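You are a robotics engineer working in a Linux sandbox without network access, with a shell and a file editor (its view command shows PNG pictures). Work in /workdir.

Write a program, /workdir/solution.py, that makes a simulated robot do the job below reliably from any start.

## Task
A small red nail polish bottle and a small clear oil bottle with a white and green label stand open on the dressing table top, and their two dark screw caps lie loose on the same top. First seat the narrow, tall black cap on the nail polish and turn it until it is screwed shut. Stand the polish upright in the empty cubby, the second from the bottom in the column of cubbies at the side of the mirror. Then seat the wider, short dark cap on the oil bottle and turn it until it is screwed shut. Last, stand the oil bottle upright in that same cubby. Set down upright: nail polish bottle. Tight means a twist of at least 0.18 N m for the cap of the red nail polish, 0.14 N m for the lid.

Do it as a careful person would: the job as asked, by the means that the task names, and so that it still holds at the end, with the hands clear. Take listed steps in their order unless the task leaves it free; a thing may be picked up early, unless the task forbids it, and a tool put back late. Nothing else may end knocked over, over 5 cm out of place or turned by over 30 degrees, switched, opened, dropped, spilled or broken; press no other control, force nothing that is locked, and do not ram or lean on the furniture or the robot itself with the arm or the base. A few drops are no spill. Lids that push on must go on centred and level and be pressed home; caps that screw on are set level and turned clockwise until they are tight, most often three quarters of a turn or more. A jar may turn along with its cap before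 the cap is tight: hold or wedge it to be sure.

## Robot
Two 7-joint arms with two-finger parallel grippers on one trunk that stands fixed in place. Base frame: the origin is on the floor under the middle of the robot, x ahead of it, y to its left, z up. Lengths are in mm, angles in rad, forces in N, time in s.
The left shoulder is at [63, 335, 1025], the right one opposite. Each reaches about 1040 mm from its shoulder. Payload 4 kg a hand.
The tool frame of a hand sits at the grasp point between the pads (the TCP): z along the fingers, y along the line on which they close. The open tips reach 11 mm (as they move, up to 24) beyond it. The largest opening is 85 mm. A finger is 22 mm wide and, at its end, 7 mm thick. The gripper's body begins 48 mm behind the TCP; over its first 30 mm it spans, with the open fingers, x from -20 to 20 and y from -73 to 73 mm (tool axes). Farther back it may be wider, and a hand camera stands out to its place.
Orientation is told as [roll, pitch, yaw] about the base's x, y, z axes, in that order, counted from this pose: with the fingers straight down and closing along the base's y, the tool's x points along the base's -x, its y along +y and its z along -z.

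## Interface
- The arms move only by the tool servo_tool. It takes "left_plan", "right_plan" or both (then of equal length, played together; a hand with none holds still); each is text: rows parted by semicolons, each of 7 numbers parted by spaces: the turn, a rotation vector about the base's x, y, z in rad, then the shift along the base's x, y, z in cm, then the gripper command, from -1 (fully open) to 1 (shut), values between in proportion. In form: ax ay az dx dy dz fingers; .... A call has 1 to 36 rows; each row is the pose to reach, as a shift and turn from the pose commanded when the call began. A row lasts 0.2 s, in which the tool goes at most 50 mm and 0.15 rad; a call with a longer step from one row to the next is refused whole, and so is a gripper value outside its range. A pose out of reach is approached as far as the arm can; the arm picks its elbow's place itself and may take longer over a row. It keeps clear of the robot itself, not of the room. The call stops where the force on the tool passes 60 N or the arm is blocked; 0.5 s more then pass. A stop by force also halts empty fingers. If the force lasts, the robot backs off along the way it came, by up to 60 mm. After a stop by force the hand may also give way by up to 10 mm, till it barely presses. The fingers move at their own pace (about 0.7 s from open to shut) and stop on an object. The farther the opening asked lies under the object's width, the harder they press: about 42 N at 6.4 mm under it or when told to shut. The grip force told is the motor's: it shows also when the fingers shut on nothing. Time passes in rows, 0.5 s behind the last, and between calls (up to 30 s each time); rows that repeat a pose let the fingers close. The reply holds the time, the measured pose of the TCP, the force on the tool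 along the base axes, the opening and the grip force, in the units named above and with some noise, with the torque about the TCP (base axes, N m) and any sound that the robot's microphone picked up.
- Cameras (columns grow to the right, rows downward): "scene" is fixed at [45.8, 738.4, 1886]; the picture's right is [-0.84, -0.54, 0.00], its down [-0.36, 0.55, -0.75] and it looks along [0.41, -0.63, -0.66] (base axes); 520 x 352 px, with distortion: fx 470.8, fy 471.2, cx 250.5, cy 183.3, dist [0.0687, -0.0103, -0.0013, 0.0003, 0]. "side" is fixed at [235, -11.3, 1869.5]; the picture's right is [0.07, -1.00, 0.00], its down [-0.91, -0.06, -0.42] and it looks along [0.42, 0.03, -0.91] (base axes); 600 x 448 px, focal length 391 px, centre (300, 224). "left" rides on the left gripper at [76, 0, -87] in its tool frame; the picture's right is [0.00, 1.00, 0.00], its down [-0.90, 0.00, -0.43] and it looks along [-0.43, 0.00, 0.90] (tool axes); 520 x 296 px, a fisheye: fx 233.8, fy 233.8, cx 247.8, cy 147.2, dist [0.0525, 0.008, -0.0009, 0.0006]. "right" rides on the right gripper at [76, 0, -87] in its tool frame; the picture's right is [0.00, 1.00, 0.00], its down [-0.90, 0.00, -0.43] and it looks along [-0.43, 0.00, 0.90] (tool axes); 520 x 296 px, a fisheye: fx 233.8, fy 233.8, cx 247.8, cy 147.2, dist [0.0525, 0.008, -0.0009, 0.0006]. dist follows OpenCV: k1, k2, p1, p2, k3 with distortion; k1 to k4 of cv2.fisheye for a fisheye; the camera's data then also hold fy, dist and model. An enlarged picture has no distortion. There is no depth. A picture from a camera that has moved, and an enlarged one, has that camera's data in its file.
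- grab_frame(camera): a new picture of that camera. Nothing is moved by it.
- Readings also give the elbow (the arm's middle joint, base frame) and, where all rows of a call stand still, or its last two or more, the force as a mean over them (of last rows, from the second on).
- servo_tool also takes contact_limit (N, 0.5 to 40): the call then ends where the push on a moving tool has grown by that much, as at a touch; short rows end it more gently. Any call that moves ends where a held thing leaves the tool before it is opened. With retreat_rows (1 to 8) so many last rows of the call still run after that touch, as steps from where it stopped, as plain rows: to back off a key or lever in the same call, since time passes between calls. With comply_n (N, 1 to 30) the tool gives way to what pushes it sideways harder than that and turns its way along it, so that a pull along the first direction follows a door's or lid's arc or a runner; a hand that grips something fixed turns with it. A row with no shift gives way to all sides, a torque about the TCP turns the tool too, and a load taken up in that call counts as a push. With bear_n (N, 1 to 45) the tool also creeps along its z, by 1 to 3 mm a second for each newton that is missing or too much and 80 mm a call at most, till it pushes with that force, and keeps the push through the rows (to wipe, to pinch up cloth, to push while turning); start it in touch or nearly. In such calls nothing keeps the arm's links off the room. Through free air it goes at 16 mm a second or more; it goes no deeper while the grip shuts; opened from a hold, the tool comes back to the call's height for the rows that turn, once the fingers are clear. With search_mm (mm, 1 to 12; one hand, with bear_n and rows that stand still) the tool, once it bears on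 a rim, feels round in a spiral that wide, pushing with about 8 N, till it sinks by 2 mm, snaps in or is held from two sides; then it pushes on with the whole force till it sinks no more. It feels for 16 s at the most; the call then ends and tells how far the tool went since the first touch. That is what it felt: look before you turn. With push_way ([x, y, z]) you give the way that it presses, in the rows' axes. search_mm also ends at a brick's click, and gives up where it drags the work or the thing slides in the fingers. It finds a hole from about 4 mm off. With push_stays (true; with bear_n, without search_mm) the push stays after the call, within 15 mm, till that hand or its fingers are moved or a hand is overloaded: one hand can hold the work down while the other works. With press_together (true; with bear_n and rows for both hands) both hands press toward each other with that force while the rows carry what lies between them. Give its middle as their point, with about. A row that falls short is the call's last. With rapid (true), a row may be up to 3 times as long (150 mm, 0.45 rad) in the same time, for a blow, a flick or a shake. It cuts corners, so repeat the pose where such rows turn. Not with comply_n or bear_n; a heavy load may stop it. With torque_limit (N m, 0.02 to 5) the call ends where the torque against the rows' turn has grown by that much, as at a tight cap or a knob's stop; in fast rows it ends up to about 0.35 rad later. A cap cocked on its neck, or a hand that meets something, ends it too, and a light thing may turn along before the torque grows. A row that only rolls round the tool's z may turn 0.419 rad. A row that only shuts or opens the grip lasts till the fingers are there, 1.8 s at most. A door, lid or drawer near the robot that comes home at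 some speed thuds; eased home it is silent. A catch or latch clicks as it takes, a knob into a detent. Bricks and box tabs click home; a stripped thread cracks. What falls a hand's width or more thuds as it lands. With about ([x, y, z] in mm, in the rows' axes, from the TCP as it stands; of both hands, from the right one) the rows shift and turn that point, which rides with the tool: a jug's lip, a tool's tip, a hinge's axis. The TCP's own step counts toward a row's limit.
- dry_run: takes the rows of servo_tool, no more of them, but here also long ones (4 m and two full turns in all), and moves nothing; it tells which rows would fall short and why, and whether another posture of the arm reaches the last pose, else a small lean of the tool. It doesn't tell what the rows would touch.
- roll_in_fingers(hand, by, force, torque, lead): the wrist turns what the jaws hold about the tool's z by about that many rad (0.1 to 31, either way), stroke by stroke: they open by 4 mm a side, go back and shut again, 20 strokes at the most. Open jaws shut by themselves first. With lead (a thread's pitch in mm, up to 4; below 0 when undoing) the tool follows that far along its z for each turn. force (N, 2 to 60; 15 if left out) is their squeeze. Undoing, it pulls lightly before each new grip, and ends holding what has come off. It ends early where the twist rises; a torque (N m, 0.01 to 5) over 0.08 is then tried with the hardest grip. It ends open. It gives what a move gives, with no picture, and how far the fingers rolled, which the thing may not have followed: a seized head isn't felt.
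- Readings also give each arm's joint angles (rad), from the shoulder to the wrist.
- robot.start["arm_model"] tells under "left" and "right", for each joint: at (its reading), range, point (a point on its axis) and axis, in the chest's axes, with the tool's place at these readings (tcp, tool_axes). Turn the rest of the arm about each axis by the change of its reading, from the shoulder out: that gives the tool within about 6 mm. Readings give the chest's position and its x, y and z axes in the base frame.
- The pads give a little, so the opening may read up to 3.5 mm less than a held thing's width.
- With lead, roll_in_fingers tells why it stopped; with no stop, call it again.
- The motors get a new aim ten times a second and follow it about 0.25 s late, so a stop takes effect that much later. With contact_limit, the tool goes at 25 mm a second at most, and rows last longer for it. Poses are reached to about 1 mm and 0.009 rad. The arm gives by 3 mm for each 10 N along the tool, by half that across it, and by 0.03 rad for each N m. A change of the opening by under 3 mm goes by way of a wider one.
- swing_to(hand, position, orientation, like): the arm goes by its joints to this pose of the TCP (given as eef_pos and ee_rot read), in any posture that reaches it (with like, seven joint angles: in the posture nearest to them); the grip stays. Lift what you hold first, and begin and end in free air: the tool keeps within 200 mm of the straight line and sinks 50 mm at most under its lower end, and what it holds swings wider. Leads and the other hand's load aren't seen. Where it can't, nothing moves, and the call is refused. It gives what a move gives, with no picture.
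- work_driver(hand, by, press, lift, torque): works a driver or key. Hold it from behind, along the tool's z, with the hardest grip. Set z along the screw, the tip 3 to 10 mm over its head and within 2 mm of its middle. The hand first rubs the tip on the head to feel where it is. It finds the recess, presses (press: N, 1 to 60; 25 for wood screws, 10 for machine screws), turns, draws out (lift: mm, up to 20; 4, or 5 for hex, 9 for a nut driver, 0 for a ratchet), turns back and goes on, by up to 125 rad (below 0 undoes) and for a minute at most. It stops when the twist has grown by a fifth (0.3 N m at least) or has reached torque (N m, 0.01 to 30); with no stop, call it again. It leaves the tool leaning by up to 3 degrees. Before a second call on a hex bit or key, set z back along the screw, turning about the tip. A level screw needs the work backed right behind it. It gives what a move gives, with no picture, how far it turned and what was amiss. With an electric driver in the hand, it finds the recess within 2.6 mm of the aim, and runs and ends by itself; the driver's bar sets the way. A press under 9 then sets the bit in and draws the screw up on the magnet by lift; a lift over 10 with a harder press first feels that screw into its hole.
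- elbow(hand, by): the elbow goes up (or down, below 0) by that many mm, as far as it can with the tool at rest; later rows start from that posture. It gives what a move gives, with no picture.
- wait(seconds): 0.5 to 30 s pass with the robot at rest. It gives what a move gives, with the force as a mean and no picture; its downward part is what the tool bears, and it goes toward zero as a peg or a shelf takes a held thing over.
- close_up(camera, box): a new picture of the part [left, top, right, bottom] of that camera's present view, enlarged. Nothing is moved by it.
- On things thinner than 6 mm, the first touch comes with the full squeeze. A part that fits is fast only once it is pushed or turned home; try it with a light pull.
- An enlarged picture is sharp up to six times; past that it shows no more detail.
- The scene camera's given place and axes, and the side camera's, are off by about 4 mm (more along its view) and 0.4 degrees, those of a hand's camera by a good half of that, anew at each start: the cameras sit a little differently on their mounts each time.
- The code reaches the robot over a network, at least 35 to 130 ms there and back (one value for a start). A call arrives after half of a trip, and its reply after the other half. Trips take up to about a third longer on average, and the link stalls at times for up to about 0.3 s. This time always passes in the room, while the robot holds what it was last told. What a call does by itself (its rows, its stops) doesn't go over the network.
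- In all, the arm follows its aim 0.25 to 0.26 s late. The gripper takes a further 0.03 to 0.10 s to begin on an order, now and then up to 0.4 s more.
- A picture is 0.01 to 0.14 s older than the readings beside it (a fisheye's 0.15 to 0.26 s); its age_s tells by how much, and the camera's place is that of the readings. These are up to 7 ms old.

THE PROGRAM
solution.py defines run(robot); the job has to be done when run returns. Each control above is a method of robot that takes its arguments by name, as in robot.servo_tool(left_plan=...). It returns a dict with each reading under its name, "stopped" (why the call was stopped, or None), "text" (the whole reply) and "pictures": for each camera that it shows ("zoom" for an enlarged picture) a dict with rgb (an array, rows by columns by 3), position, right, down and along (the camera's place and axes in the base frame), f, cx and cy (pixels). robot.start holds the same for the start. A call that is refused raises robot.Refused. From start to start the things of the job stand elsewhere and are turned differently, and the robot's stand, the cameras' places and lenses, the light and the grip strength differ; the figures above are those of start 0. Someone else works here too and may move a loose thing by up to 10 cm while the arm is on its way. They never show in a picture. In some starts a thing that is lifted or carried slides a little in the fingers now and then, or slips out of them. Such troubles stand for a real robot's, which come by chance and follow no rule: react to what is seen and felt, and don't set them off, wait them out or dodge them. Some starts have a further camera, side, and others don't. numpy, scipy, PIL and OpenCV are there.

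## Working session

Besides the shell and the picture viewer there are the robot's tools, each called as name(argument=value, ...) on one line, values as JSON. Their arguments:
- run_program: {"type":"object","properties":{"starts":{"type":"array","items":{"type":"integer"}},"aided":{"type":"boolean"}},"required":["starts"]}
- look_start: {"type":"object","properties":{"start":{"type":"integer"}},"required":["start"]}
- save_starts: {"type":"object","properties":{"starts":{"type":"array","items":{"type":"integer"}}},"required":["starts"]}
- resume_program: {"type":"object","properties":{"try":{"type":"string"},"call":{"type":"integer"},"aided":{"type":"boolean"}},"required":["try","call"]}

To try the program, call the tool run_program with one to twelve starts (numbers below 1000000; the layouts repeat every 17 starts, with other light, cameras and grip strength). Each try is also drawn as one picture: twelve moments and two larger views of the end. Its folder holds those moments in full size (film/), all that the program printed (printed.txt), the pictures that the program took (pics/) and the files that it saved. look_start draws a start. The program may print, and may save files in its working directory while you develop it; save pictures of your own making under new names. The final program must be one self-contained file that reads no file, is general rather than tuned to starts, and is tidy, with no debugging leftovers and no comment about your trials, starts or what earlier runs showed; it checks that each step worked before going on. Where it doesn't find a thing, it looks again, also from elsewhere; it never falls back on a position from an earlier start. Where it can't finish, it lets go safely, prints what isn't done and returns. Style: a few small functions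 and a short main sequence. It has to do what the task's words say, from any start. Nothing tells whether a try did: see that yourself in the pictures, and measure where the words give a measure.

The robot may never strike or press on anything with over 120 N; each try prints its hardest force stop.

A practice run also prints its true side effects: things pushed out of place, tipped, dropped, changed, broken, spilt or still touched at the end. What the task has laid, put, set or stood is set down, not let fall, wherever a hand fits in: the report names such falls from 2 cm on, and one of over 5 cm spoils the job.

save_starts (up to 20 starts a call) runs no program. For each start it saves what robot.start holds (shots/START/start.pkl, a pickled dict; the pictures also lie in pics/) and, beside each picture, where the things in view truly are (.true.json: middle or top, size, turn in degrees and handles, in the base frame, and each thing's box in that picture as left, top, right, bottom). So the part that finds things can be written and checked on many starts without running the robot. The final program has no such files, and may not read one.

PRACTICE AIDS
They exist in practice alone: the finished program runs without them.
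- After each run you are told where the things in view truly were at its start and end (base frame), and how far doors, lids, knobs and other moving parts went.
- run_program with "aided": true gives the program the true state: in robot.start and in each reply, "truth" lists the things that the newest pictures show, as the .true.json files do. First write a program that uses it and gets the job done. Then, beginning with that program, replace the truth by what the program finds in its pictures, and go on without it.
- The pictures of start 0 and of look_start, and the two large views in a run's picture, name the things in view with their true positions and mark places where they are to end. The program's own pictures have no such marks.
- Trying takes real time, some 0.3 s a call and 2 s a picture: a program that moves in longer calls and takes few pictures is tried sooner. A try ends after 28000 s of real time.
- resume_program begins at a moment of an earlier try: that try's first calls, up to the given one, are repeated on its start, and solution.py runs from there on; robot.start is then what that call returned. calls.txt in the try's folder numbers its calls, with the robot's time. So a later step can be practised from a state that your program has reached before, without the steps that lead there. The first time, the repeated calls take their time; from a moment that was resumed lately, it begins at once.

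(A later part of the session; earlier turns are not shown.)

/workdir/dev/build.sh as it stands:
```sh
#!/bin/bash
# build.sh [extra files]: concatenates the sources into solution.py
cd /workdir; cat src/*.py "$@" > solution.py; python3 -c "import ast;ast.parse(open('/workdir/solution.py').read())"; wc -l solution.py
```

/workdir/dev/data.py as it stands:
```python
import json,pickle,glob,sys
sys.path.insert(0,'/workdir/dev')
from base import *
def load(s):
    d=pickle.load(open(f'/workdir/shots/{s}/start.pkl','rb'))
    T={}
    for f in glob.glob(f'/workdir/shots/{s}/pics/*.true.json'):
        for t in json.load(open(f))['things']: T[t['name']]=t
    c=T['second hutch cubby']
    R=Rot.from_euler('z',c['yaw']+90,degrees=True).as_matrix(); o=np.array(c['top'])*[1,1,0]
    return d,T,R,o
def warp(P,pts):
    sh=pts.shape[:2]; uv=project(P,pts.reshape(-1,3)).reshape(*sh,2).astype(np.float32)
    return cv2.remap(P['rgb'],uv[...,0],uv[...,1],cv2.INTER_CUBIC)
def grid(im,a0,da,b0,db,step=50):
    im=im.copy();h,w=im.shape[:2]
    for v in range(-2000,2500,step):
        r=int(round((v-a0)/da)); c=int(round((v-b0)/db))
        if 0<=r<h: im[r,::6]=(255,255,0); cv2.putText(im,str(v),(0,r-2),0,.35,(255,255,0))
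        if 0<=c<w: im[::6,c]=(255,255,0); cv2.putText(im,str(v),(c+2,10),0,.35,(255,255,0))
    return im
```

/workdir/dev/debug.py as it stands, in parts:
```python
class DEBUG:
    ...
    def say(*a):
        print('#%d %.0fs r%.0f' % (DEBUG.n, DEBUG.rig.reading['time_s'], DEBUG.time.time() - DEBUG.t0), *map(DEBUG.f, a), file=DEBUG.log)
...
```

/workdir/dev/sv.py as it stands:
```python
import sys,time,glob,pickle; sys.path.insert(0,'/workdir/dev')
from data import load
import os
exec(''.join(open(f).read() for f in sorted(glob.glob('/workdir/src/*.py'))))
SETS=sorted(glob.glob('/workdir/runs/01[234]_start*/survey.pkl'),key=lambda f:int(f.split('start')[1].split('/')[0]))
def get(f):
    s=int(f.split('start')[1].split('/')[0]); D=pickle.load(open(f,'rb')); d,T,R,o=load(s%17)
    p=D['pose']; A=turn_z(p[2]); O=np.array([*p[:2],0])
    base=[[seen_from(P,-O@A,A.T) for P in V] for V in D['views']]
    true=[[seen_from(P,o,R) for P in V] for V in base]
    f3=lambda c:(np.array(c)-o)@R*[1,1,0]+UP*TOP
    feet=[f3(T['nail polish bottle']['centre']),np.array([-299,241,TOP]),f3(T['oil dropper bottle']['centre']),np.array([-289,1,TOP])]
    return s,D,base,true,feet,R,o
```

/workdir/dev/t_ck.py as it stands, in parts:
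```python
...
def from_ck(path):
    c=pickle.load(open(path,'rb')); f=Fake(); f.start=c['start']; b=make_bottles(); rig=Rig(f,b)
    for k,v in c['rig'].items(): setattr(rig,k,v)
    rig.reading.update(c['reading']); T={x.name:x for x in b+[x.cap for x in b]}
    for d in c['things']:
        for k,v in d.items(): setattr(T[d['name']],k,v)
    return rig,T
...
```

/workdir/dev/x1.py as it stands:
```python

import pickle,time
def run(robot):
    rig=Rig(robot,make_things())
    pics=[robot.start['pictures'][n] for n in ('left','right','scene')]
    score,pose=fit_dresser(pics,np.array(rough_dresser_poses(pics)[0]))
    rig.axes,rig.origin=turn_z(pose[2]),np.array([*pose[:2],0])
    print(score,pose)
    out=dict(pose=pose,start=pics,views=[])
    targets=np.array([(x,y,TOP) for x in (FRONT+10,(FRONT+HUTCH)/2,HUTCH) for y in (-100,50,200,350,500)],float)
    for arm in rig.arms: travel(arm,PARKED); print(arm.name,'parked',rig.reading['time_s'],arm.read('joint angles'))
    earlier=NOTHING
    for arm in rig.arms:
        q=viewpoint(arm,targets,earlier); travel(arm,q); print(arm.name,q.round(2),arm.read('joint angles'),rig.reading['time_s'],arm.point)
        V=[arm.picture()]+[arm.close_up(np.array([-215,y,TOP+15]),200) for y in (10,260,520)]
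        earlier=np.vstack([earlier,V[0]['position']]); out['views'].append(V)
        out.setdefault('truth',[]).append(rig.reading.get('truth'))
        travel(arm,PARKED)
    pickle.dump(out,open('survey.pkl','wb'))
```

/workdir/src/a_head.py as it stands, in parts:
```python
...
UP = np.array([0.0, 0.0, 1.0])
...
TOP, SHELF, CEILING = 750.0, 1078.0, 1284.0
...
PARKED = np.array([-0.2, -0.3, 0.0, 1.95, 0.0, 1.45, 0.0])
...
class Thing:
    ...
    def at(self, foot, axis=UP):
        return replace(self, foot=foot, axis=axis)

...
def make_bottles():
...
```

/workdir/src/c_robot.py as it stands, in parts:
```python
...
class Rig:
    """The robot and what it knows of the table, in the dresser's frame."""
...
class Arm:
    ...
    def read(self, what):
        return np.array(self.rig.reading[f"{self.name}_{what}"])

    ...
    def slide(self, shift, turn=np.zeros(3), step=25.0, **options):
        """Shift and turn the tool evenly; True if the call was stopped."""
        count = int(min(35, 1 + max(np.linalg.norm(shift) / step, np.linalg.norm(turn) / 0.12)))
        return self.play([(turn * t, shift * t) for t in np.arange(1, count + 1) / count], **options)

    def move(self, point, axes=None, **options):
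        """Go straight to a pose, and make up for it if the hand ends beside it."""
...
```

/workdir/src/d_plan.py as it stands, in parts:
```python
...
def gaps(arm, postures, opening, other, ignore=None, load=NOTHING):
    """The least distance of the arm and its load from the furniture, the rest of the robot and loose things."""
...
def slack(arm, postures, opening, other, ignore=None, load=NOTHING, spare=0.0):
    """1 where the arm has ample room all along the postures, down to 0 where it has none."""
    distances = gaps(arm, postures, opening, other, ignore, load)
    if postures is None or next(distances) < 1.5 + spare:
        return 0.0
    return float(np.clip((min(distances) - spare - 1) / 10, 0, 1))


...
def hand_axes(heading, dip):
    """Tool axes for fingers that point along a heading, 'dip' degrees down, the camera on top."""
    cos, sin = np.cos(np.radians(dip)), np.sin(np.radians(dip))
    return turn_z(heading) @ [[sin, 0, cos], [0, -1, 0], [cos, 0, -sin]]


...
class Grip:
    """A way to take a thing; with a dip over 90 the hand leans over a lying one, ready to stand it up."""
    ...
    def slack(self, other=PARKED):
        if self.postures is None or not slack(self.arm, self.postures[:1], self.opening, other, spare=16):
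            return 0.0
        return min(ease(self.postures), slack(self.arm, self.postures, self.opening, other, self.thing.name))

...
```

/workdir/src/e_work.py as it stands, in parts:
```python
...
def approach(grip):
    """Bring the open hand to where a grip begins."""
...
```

View /tmp/m.png

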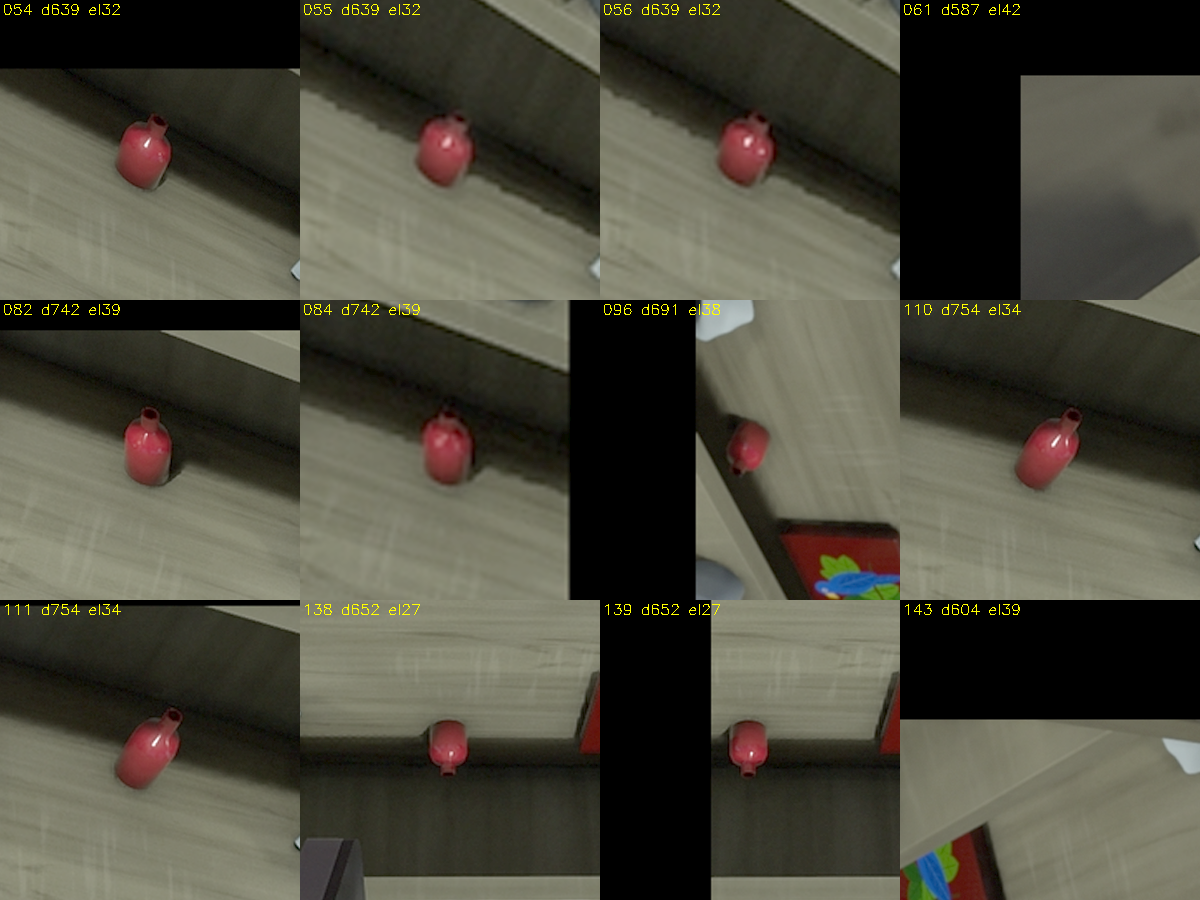

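```bash
cd /workdir && cat > /tmp/u.py <<'EOF'
import sys; sys.path.insert(0,'/workdir/dev')
from t_ck import *
rig,T=from_ck('/workdir/runs/030_start1027/ck035.pkl'); t=T['nail polish']
for x in (-70,-50,-30,-10,6,20):
  t.foot=np.array([x,101,750.]); print('x',x)
  for dip in (10,12,14,16,18,21,25):
    out=[]
    for arm in rig.arms:
      for h in range(-45,60,15):
        g=Grip(arm,t,h,dip,-1)
        if g.postures is not None:
            G=list(gaps(g.arm,g.postures,g.opening,PARKED,t.name)); out.append(f'{arm.name[0]}{h}:{G[0]:.0f}/{g.slack():.1f}')
    print('   ',dip,' '.join(out))
EOF
OMP_NUM_THREADS=1 python3 /tmp/u.py; ls dev/keep; cat dev/keep/t_survey.py | head -50
```

```text
x -70
    10 l-45:0/0.0 l-30:0/0.0 l-15:0/0.0 l0:0/0.0 l15:0/0.0 l30:0/0.0 l45:0/0.0 r0:0/0.0 r15:0/0.0 r30:0/0.0 r45:0/0.0
    12 l-45:0/0.0 l-30:0/0.0 l-15:0/0.0 l0:0/0.0 l15:0/0.0 l30:0/0.0 l45:0/0.0 r0:0/0.0 r15:0/0.0 r30:0/0.0 r45:0/0.0
    14 l-45:0/0.0 l-30:0/0.0 l-15:0/0.0 l0:0/0.0 l15:0/0.0 l30:0/0.0 l45:0/0.0 r0:0/0.0 r15:0/0.0 r30:0/0.0 r45:0/0.0
    16 l-45:0/0.0 l-30:0/0.0 l-15:0/0.0 l0:0/0.0 l15:0/0.0 l30:0/0.0 l45:0/0.0 r0:0/0.0 r15:0/0.0 r30:0/0.0 r45:0/0.0
    18 l-45:0/0.0 l-30:0/0.0 l-15:0/0.0 l0:0/0.0 l15:0/0.0 l30:0/0.0 l45:0/0.0 r0:0/0.0 r15:0/0.0 r30:0/0.0 r45:0/0.0
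    21 l-45:3/0.0 l-30:3/1.0 l-15:3/0.0 l0:3/0.4 l15:3/1.0 l30:3/1.0 l45:3/1.0 r0:3/0.4 r15:3/1.0 r30:3/1.0 r45:3/1.0
    25 l-45:5/0.0 l-30:5/1.0 l-15:5/0.9 l0:5/1.0 l15:5/1.0 l30:5/1.0 l45:5/1.0 r0:5/1.0 r15:5/1.0 r30:5/1.0 r45:5/1.0
x -50
    10 l-30:0/0.0 l-15:0/0.0 l0:0/0.0 l15:0/0.0 l30:0/0.0 l45:0/0.0 r0:0/0.0 r15:0/0.0 r30:0/0.0 r45:0/0.0
    12 l-30:0/0.0 l-15:0/0.0 l0:0/0.0 l15:0/0.0 l30:0/0.0 l45:0/0.0 r0:0/0.0 r15:0/0.0 r30:0/0.0 r45:0/0.0
    14 l-30:0/0.0 l-15:0/0.0 l0:0/0.0 l15:0/0.0 l30:0/0.0 l45:0/0.0 r0:0/0.0 r15:0/0.0 r30:0/0.0 r45:0/0.0
    16 l-30:0/0.0 l-15:0/0.0 l0:0/0.0 l15:0/0.0 l30:0/0.0 l45:0/0.0 r0:0/0.0 r15:0/0.0 r30:0/0.0 r45:0/0.0
    18 l-30:0/0.0 l-15:0/0.0 l0:0/0.0 l15:0/0.0 l30:0/0.0 l45:0/0.0 r0:0/0.0 r15:0/0.0 r30:0/0.0 r45:0/0.0
    21 l-30:3/0.4 l-15:3/0.1 l0:3/0.9 l15:3/1.0 l30:3/1.0 l45:3/0.0 r0:3/0.9 r15:3/1.0 r30:3/1.0 r45:3/0.0
    25 l-30:5/0.4 l-15:5/1.0 l0:5/1.0 l15:5/1.0 l30:5/1.0 l45:0/0.0 r0:5/1.0 r15:5/1.0 r30:5/1.0 r45:0/0.0
x -30
    10 l-30:0/0.0 l-15:0/0.0 l0:0/0.0 l15:0/0.0 l30:0/0.0 l45:0/0.0 r0:0/0.0 r15:0/0.0 r30:0/0.0 r45:0/0.0
    12 l-30:0/0.0 l-15:0/0.0 l0:0/0.0 l15:0/0.0 l30:0/0.0 l45:0/0.0 r0:0/0.0 r15:0/0.0 r30:0/0.0 r45:0/0.0
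    14 l-30:0/0.0 l-15:0/0.0 l0:0/0.0 l15:0/0.0 l30:0/0.0 l45:0/0.0 r0:0/0.0 r15:0/0.0 r30:0/0.0 r45:0/0.0
    16 l-30:0/0.0 l-15:0/0.0 l0:0/0.0 l15:0/0.0 l30:0/0.0 l45:0/0.0 r0:0/0.0 r15:0/0.0 r30:0/0.0 r45:0/0.0
    18 l-30:0/0.0 l-15:0/0.0 l0:0/0.0 l15:0/0.0 l30:0/0.0 l45:0/0.0 r0:0/0.0 r15:0/0.0 r30:0/0.0 r45:0/0.0
    21 l-30:0/0.0 l-15:3/0.3 l0:3/0.7 l15:3/1.0 l30:0/0.0 l45:0/0.0 r0:3/0.7 r15:3/1.0 r30:0/0.0 r45:0/0.0
    25 l-30:0/0.0 l-15:0/0.0 l0:0/0.0 l15:0/0.0 l30:0/0.0 l45:0/0.0 r0:0/0.0 r15:0/0.0 r30:0/0.0 r45:0/0.0
x -10
    10 l-30:0/0.0 l-15:0/0.0 l0:0/0.0 l15:0/0.0 l30:0/0.0 l45:0/0.0 r0:0/0.0 r15:0/0.0 r30:0/0.0 r45:0/0.0
    12 l-30:0/0.0 l-15:0/0.0 l0:0/0.0 l15:0/0.0 l30:0/0.0 l45:0/0.0 r0:0/0.0 r15:0/0.0 r30:0/0.0 r45:0/0.0
    14 l-30:0/0.0 l-15:0/0.0 l0:0/0.0 l15:0/0.0 l30:0/0.0 l45:0/0.0 r0:0/0.0 r15:0/0.0 r30:0/0.0 r45:0/0.0
    16 l-30:0/0.0 l-15:0/0.0 l0:0/0.0 l15:0/0.0 l30:0/0.0 l45:0/0.0 r0:0/0.0 r15:0/0.0 r30:0/0.0 r45:0/0.0
    18 l-30:0/0.0 l-15:0/0.0 l0:0/0.0 l15:0/0.0 l30:0/0.0 l45:0/0.0 r0:0/0.0 r15:0/0.0 r30:0/0.0 r45:0/0.0
    21 l-30:0/0.0 l-15:0/0.0 l0:0/0.0 l15:0/0.0 l30:0/0.0 l45:0/0.0 r0:0/0.0 r15:0/0.0 r30:0/0.0 r45:0/0.0
    25 l-30:0/0.0 l-15:0/0.0 l0:0/0.0 l15:0/0.0 l30:0/0.0 l45:0/0.0 r0:0/0.0 r15:0/0.0 r30:0/0.0 r45:0/0.0
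x 6
    10 l-30:0/0.0 l-15:0/0.0 l0:0/0.0 l15:0/0.0 l30:0/0.0 l45:0/0.0 r0:0/0.0 r15:0/0.0 r30:0/0.0 r45:0/0.0
    12 l-30:0/0.0 l-15:0/0.0 l0:0/0.0 l15:0/0.0 l30:0/0.0 l45:0/0.0 r0:0/0.0 r15:0/0.0 r30:0/0.0 r45:0/0.0
    14 l-30:0/0.0 l-15:0/0.0 l0:0/0.0 l15:0/0.0 l30:0/0.0 l45:0/0.0 r0:0/0.0 r15:0/0.0 r30:0/0.0 r45:0/0.0
    16 l-30:0/0.0 l-15:0/0.0 l0:0/0.0 l15:0/0.0 l30:0/0.0 l45:0/0.0 r0:0/0.0 r15:0/0.0 r30:0/0.0 r45:0/0.0
    18 l-30:0/0.0 l-15:0/0.0 l0:0/0.0 l15:0/0.0 l30:0/0.0 l45:0/0.0 r0:0/0.0 r15:0/0.0 r30:0/0.0 r45:0/0.0
    21 l-30:0/0.0 l-15:0/0.0 l0:0/0.0 l15:0/0.0 l30:0/0.0 l45:0/0.0 r0:0/0.0 r15:0/0.0 r30:0/0.0 r45:0/0.0
    25 l-30:0/0.0 l-15:0/0.0 l0:0/0.0 l15:0/0.0 l30:0/0.0 l45:0/0.0 r0:0/0.0 r15:0/0.0 r30:0/0.0 r45:0/0.0
x 20
    10 l-30:0/0.0 l-15:0/0.0 l0:0/0.0 l15:0/0.0 l30:0/0.0 l45:0/0.0 r0:0/0.0 r15:0/0.0 r30:0/0.0 r45:0/0.0
    12 l-30:0/0.0 l-15:0/0.0 l0:0/0.0 l15:0/0.0 l30:0/0.0 l45:0/0.0 r0:0/0.0 r15:0/0.0 r30:0/0.0 r45:0/0.0
    14 l-30:0/0.0 l-15:0/0.0 l0:0/0.0 l15:0/0.0 l30:0/0.0 l45:0/0.0 r0:0/0.0 r15:0/0.0 r30:0/0.0 r45:0/0.0
    16 l-30:0/0.0 l-15:0/0.0 l0:0/0.0 l15:0/0.0 l30:0/0.0 l45:0/0.0 r0:0/0.0 r15:0/0.0 r30:0/0.0 r45:0/0.0
    18 l-30:0/0.0 l-15:0/0.0 l0:0/0.0 l15:0/0.0 l30:0/0.0 l45:0/0.0 r0:0/0.0 r15:0/0.0 r30:0/0.0 r45:0/0.0
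    21 l-30:0/0.0 l-15:0/0.0 l0:0/0.0 l15:0/0.0 l30:0/0.0 l45:0/0.0 r0:0/0.0 r15:0/0.0 r30:0/0.0 r45:0/0.0
    25 l-30:0/0.0 l-15:0/0.0 l0:0/0.0 l15:0/0.0 l30:0/0.0 l45:-3/0.0 r0:0/0.0 r15:0/0.0 r30:0/0.0 r45:-3/0.0
t_survey.py
v1
v2
v3
v4
v5
v6
import sys; sys.path.insert(0,'/workdir/dev')
from sv import *
ims=[]
for f in SETS:
    s,D,base,true,feet,R,o=get(f); th=make_things()
    for t,ft in zip(th,feet): t.foot=ft
    G=table_grid(3.); line=''
    for t in th:
        S=np.mean([table_fits(V[1:],t,G) for V in true],0); near=np.linalg.norm(G-t.foot,axis=2)<14
        far=np.all([np.linalg.norm(G-u.foot,axis=2)>20 for u in th],0)
        line+='| %.2f %.2f %.2f '%(S[near].max(),S[~near].max(),S[far].max())
    print(s,line)
    C=find_clutter([P for V in true for P in V[1:]],th)
    G=table_grid(2.2)[::-1,::-1].swapaxes(0,1); im=sample(true[0][0]['rgb'],project(true[0][0],G))[0].copy()
    for x,y,z in C[np.argsort(C[:,2])]:
        cv2.circle(im,(int((G[0,0,1]-y)/2.2),int((G[0,0,0]-x)/2.2)),1,(255,int((z-TOP)*5),0),-1)
    cv2.putText(im,f'{s} {len(C)}',(2,140),0,.5,(255,255,255)); ims.append(im)
ims+=[0*im]*2
cv2.imwrite('/tmp/m.png',np.vstack([np.hstack(ims[i:i+4]) for i in range(0,28,4)])[...,::-1])
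```

```bash
cd /workdir && cat dev/x_cub.py dev/x_lay.py; sed -n 28,42p runs/030_start1027/calls.txt | cut -c1-150; grep -n "resume\|ck" dev/x1.py | head; cat > /tmp/err.py <<'EOF'
import sys,glob,pickle; sys.path.insert(0,'/workdir/dev')
import numpy as np
from data import load
for d in sorted(glob.glob('/workdir/runs/0[23][047]_start1*')):
    s=int(d.split('start')[-1]); 
    try: _,T,R,o=load(s%17)
    except Exception as e: print(s,e); continue
    c=pickle.load(open(sorted(glob.glob(d+'/ck*.pkl'))[-1],'rb'))['rig']
    f=lambda p:((c['axes']@p+c['origin']-o)@R-p)[:2].round(1).tolist()
    print(s,s%17,f(np.array([-69,0,0])),f(np.array([-69,250,0])))
EOF
python3 /tmp/err.py
```

```text
_follow, DROPPED = follow, set()
def follow(arm, way):
    thing = arm.grip.thing
    _follow(arm, way)
    if way[-1][0][2] > SHELF and thing.name not in DROPPED:
        DROPPED.add(thing.name)
        R = np.random.default_rng(int(abs(arm.point[0]) * 1000))
        if thing.name == 'oil bottle' and R.random() < 0.3: return
        arm.slide(UP * 12, arm.axes[:, 2] * R.choice([-1, 1]) * 0.6)
        DEBUG.say('DROP', thing.name, arm.point - [0, 0, SHELF])
        arm.fingers(thing.width + 12); arm.fingers(0); check_grip(arm)


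def run(robot):
    polish, oil = make_bottles(); rig = Rig(robot, [polish, oil]); find_dresser(rig); take_stock(rig)
    R = np.random.default_rng(int(abs(rig.origin[0]) * 100))
    for thing in (polish, oil, polish.cap, oil.cap):
        for kind in ('ends', 'roll'):
            try:
                if not thing.lies:
                    heads = R.permutation(np.arange(0, 360, 30))
                    carry(plan_carry(rig, thing, (p.at(p.foot, turn_z(h)[0]) for p in free_places(rig, thing, 70)[:20:2] for h in heads)))
                wanted = (lambda g: g.by_ends and not g.roll) if kind == 'ends' else (lambda g: g.roll and not g.by_ends)
                if not any(grips(rig.arms, thing, wanted=wanted)): DEBUG.say('KIND none', kind, thing.name); continue
                heads = R.permutation(np.arange(0, 360, 30))
                plan = kind == 'roll' and plan_carry(rig, thing, free_places(rig, thing)[:24:3], wanted)
                plan = plan or plan_carry(rig, thing, (p.at(p.foot, turn_z(h)[0]) for p in free_places(rig, thing, 70)[:20:2] for h in heads), wanted)
                DEBUG.say('KIND', kind, thing.name, plan and plan[0].roll)
                carry(plan); DEBUG.say('KIND OK', kind, thing.name)
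            except Failed as why:
                DEBUG.failed(rig); let_go(rig)
                try: survey(rig)
                except Failed: DEBUG.failed(rig); return
        try:
            for _ in range(3):
                if not thing.upright: carry(plan_standing_up(rig, thing))
        except Failed as why:
            DEBUG.failed(rig); let_go(rig)
            try: survey(rig)
            except Failed: DEBUG.failed(rig); return
    DEBUG.end(rig)
28 98.0 s wait
29 98.1 s close_up
30 99.5 s servo_tool
31 100.6 s wait
32 100.7 s close_up
33 101.7 s servo_tool
34 103.0 s servo_tool
35 104.8 s servo_tool
36 106.7 s swing_to
37 109.7 s swing_to
38 112.8 s swing_to
39 115.8 s swing_to
40 116.9 s swing_to
41 117.0 s close_up
42 117.0 s close_up
2:import pickle,time
16:        earlier=np.vstack([earlier,V[0]['position']]); out['views'].append(V)
19:    pickle.dump(out,open('survey.pkl','wb'))Traceback (most recent call last):
  File "/tmp/err.py", line 8, in <module>
    c=pickle.load(open(sorted(glob.glob(d+'/ck*.pkl'))[-1],'rb'))['rig']
                       ~~~~~~~~~~~~~~~~~~~~~~~~~~~~~~~^^^^
IndexError: list index out of range
```

```bash
cd /workdir && sed -i 's/0\[23\]\[047\]_start1\*/0[23][07]_start10*/' /tmp/err.py && python3 /tmp/err.py 2>&1 | tail -30; cat dev/data.py
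```

```text
Traceback (most recent call last):
  File "/tmp/err.py", line 8, in <module>
    c=pickle.load(open(sorted(glob.glob(d+'/ck*.pkl'))[-1],'rb'))['rig']
                       ~~~~~~~~~~~~~~~~~~~~~~~~~~~~~~~^^^^
IndexError: list index out of range
import json,pickle,glob,sys
sys.path.insert(0,'/workdir/dev')
from base import *
def load(s):
    d=pickle.load(open(f'/workdir/shots/{s}/start.pkl','rb'))
    T={}
    for f in glob.glob(f'/workdir/shots/{s}/pics/*.true.json'):
        for t in json.load(open(f))['things']: T[t['name']]=t
    c=T['second hutch cubby']
    R=Rot.from_euler('z',c['yaw']+90,degrees=True).as_matrix(); o=np.array(c['top'])*[1,1,0]
    return d,T,R,o
def warp(P,pts):
    sh=pts.shape[:2]; uv=project(P,pts.reshape(-1,3)).reshape(*sh,2).astype(np.float32)
    return cv2.remap(P['rgb'],uv[...,0],uv[...,1],cv2.INTER_CUBIC)
def grid(im,a0,da,b0,db,step=50):
    im=im.copy();h,w=im.shape[:2]
    for v in range(-2000,2500,step):
        r=int(round((v-a0)/da)); c=int(round((v-b0)/db))
        if 0<=r<h: im[r,::6]=(255,255,0); cv2.putText(im,str(v),(0,r-2),0,.35,(255,255,0))
        if 0<=c<w: im[::6,c]=(255,255,0); cv2.putText(im,str(v),(c+2,10),0,.35,(255,255,0))
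    return im
```

```bash
cd /workdir && sed -i 's/0\[23\]\[07\]_start10\*/030_start10*/' /tmp/err.py && python3 /tmp/err.py 2>&1 | tail -30; ls runs/027_start1013 | grep -v look | head; ls -d runs/02[0-9]*| tr '\n' ' ' | sed 's/runs\///g' | cut -c1-1500
```

```text
1025 5 [-5.1, -2.4] [-6.6, -2.4]
1026 6 [-1.4, 1.5] [-2.8, 1.5]
1027 7 [-0.8, -0.9] [-1.0, -0.9]
1028 8 [-3.5, -3.5] [-4.3, -3.5]
1029 9 [-2.4, -0.5] [-3.2, -0.5]
1030 10 [1.0, -0.8] [0.1, -0.8]
1031 11 [-2.0, 0.1] [-1.7, 0.1]
1032 12 [1.1, 0.8] [-0.0, 0.8]
1033 13 [-4.7, 2.8] [-5.2, 2.8]
1034 14 [0.4, 0.2] [-1.5, 0.2]
1042 5 [0.9, -3.1] [1.3, -3.1]
1059 5 [-3.5, -0.3] [-4.5, -0.3]
calls.txt
ck000.pkl
ck125.pkl
ck147.pkl
ck233.pkl
ck267.pkl
film
film.png
full.txt
log.txt
020_start108 021_start11 021_start14 022_start102 022_start103 022_start104 022_start105 022_start106 022_start108 022_start112 022_start113 022_start114 022_start115 022_start13 022_start15 023_start108 023_start116 023_start117 023_start118 023_start119 023_start120 023_start121 023_start122 023_start123 023_start124 023_start125 023_start126 024_start1001 024_start1002 024_start1003 024_start1004 024_start1005 024_start1006 024_start1007 024_start1008 024_start1009 024_start1010 024_start1011 024_start1012 025_start136 025_start137 025_start139 025_start140 025_start141 025_start143 025_start144 025_start146 025_start147 025_start150 026_start151 026_start152 026_start153 026_start155 026_start156 026_start157 027_start1013 027_start1014 027_start1015 027_start1016 027_start1017 027_start1018 027_start1019 027_start1020 027_start1021 027_start1022 027_start1023 027_start1024 028_start158 028_start159 028_start160 028_start161 028_start162 028_start164 029_start139 029_start140 029_start165 029_start166 029_start167 029_start168 029_start169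 029_start171 
```

```bash
cd /workdir && cat > dev/mk_resume.py <<'EOF'
"""mk_resume.py CK : writes dev/ck_inc.py with restore(robot) for a resumed practice run."""
import sys,pickle,base64,zlib,numpy as np
c=pickle.load(open(sys.argv[1],'rb'))
c['start']=dict(c['start']); c['start'].pop('truth',None)
c['start']['pictures']={k:dict(p,rgb=np.zeros_like(p['rgb'])) for k,p in c['start']['pictures'].items()}
blob=base64.b64encode(zlib.compress(pickle.dumps(c))).decode()
open('/workdir/dev/ck_inc.py','w').write(f'''

def restore(robot):
    import pickle, base64, zlib
    c = pickle.loads(zlib.decompress(base64.b64decode({blob!r})))
    class F: start = c['start']
    b = make_bottles(); rig = Rig(F, b); rig.robot = robot
    for k, v in c['rig'].items(): setattr(rig, k, v)
    rig.reading.update(c['reading']); T = {{x.name: x for x in b + [x.cap for x in b]}}
    for d in c['things']:
        for k, v in d.items(): setattr(T[d['name']], k, v)
    for a, o in zip(rig.arms, c['openings']): a.opening = o
    return rig, c['step']
''')
EOF
python3 dev/mk_resume.py runs/030_start1027/ck035.pkl
cat > dev/x_touch.py <<'EOF'


def run(robot):
    rig, _ = restore(robot); polish = rig.bottles[0]
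    polish.foot = np.array([8., 102, TOP])
    arm = rig.arms[0]
    g = Grip(arm, polish.at(np.array([-110., 45, TOP])), 10, 25, -1)
    approach(g)
    for dip in (8, 12, 15, 18):
        arm.move(np.array([-110., 45, TOP + 60]), hand_axes(10, dip))
        stopped = arm.slide(-UP * 24, step=0.7, contact_limit=1.5) or arm.slide(-UP * 21, step=0.7, contact_limit=1.5)
        DEBUG.say('under', dip, stopped, arm.point, arm.read('ft_force'), arm.read('wrist_torque'))
        arm.slide(UP * 20)
    for dip, h in ((25, 25), (21, 23), (18, 27), (15, 32), (12, 37), (15, 22), (10, 20)):
        if h < 23 and low: continue
        arm.move(np.array([-60., 45, TOP + 45]), hand_axes(0, dip))
        low = arm.slide(-UP * (45 - h), step=0.7, contact_limit=1.5)
        if low: DEBUG.say('low', dip, arm.point); arm.slide(UP * 2)
        for _ in range(4):
            if stopped := arm.slide(np.array([21., 0, 0]), step=0.7, contact_limit=1.5): break
        DEBUG.say('front', dip, stopped, arm.point, arm.read('ft_force'), arm.read('wrist_torque'))
        arm.slide(np.array([-60., 0, 0]) - arm.point * [1, 0, 0])
EOF
dev/build.sh dev/debug.py dev/ck_inc.py dev/x_touch.py
```

```text
1376 solution.py
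```

resume_program(try="030_start1027", call=35)

```text
start 1027: the program ran to its end; ended at 288 s after 52 calls; force stops 0; side effects: none; picture: runs/031_start1027/film.png
truly, at the start (base frame, mm): nail polish bottle middle [738.0, -76.0, 769.0], turned 168.0 degrees; second hutch cubby top [734.0, -212.0, 1078.0], turned -135.0 degrees; oil dropper bottle middle [604.0, 116.0, 790.0], turned -20.0 degrees; hair spray can middle [707.0, -269.0, 1377.0], turned -135.0 degrees; lid middle [707.0, -269.0, 1444.0], turned -135.0 degrees
truly, at the end (base frame, mm): nail polish bottle middle [810.0, -145.0, 769.0], turned 165.0 degrees; second hutch cubby top [734.0, -212.0, 1078.0], turned -135.0 degrees; oil dropper bottle middle [604.0, 116.0, 790.0], turned -20.0 degrees; used tissue middle [686.0, -232.0, 765.0], its own corners [[663.0, -286.0, 757.0], [726.0, -258.0, 750.0], [694.0, -207.0, 750.0], [634.0, -210.0, 750.0]], 46% lying open; tube cap middle [709.0, -214.0, 913.0], turned -115.0 degrees; body lotion bottle middle [754.0, -134.0, 965.0], turned -95.0 degrees; miniature perfume bottle middle [817.0, -47.0, 916.0], turned -135.0 degrees; perfume cap middle [817.0, -47.0, 928.0], turned -135.0 degrees; upper dressing table drawer middle [622.0, -35.0, 644.0], slid to 0.0 (shut 0.0, open 265.0); hand cream tube middle [709.0, -214.0, 977.0], turned -115.0 degrees; eye gel pot middle [843.0, -46.0, 916.0], turned -135.0 degrees; blue lid middle [843.0, -46.0, 925.0], turned -135.0 degrees; shampoo bottle middle [824.0, -94.0, 975.0], turned -75.0 degrees; lid middle [530.0, -7.0, 759.0], turned -135.0 degrees; conditioner bottle middle [861.0, -130.0, 975.0], turned -75.0 degrees; lotion cap middle [754.0, -134.0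, 1024.0], turned -95.0 degrees
truly, parts that move: white roller drum turns from 0 (shut) to 360 (open) degrees: -1.6 at the start, -1.6 to -1.6 on the way, -1.6 at the end; upper dressing table drawer slides from 0 (shut) to 265 (open) mm: 0 at the start, 0 to 0 on the way, 0 at the end
```

```bash
cd /workdir && cat runs/031_start1027/log.txt
```

```text
#4 115s r57 under 8 True [-110.62, 45.8, 790.7] [0.1, 0.2, -0.2] [0.02, -0.01, 0.02]
#7 125s r61 under 12 True [-109.21, 42.54, 785.4] [-0.3, 1.0, -0.4] [-0.03, -0.01, 0.01]
#9 127s r63    off left [0.51, -0.9, 1.8]
#12 138s r68 under 15 True [-109.78, 44.95, 779.4] [0.4, -0.1, -0.2] [0.01, -0.03, 0.01]
#16 151s r74 under 18 True [-109.85, 45.16, 775.3] [1.3, 0.3, -0.4] [0.0, 0.0, 0.02]
#21 170s r83 front 25 True [-28.39, 46.22, 777.8] [0.2, 0.1, -0.2] [-0.03, -0.02, -0.02]
#27 195s r95 front 21 True [-13.33, 45.01, 772.0] [0.5, 0.0, 0.2] [0.01, -0.02, 0.02]
#33 220s r110 front 18 True [-7.81, 45.0, 776.2] [0.3, -0.5, 0.4] [-0.01, -0.02, -0.03]
#39 244s r124 front 15 True [-4.63, 44.65, 780.2] [-0.3, 0.2, 0.4] [0.0, -0.01, -0.02]
#44 259s r132 front 12 True [-32.77, 46.51, 785.3] [0.9, 0.8, 0.9] [0.0, -0.05, -0.01]
#47 267s r135 low 15 [-60.07, 44.27, 779.3]
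#51 286s r147 front 15 True [-3.5, 45.07, 780.2] [-0.8, 0.3, 0.3] [-0.03, -0.03, -0.02]
```

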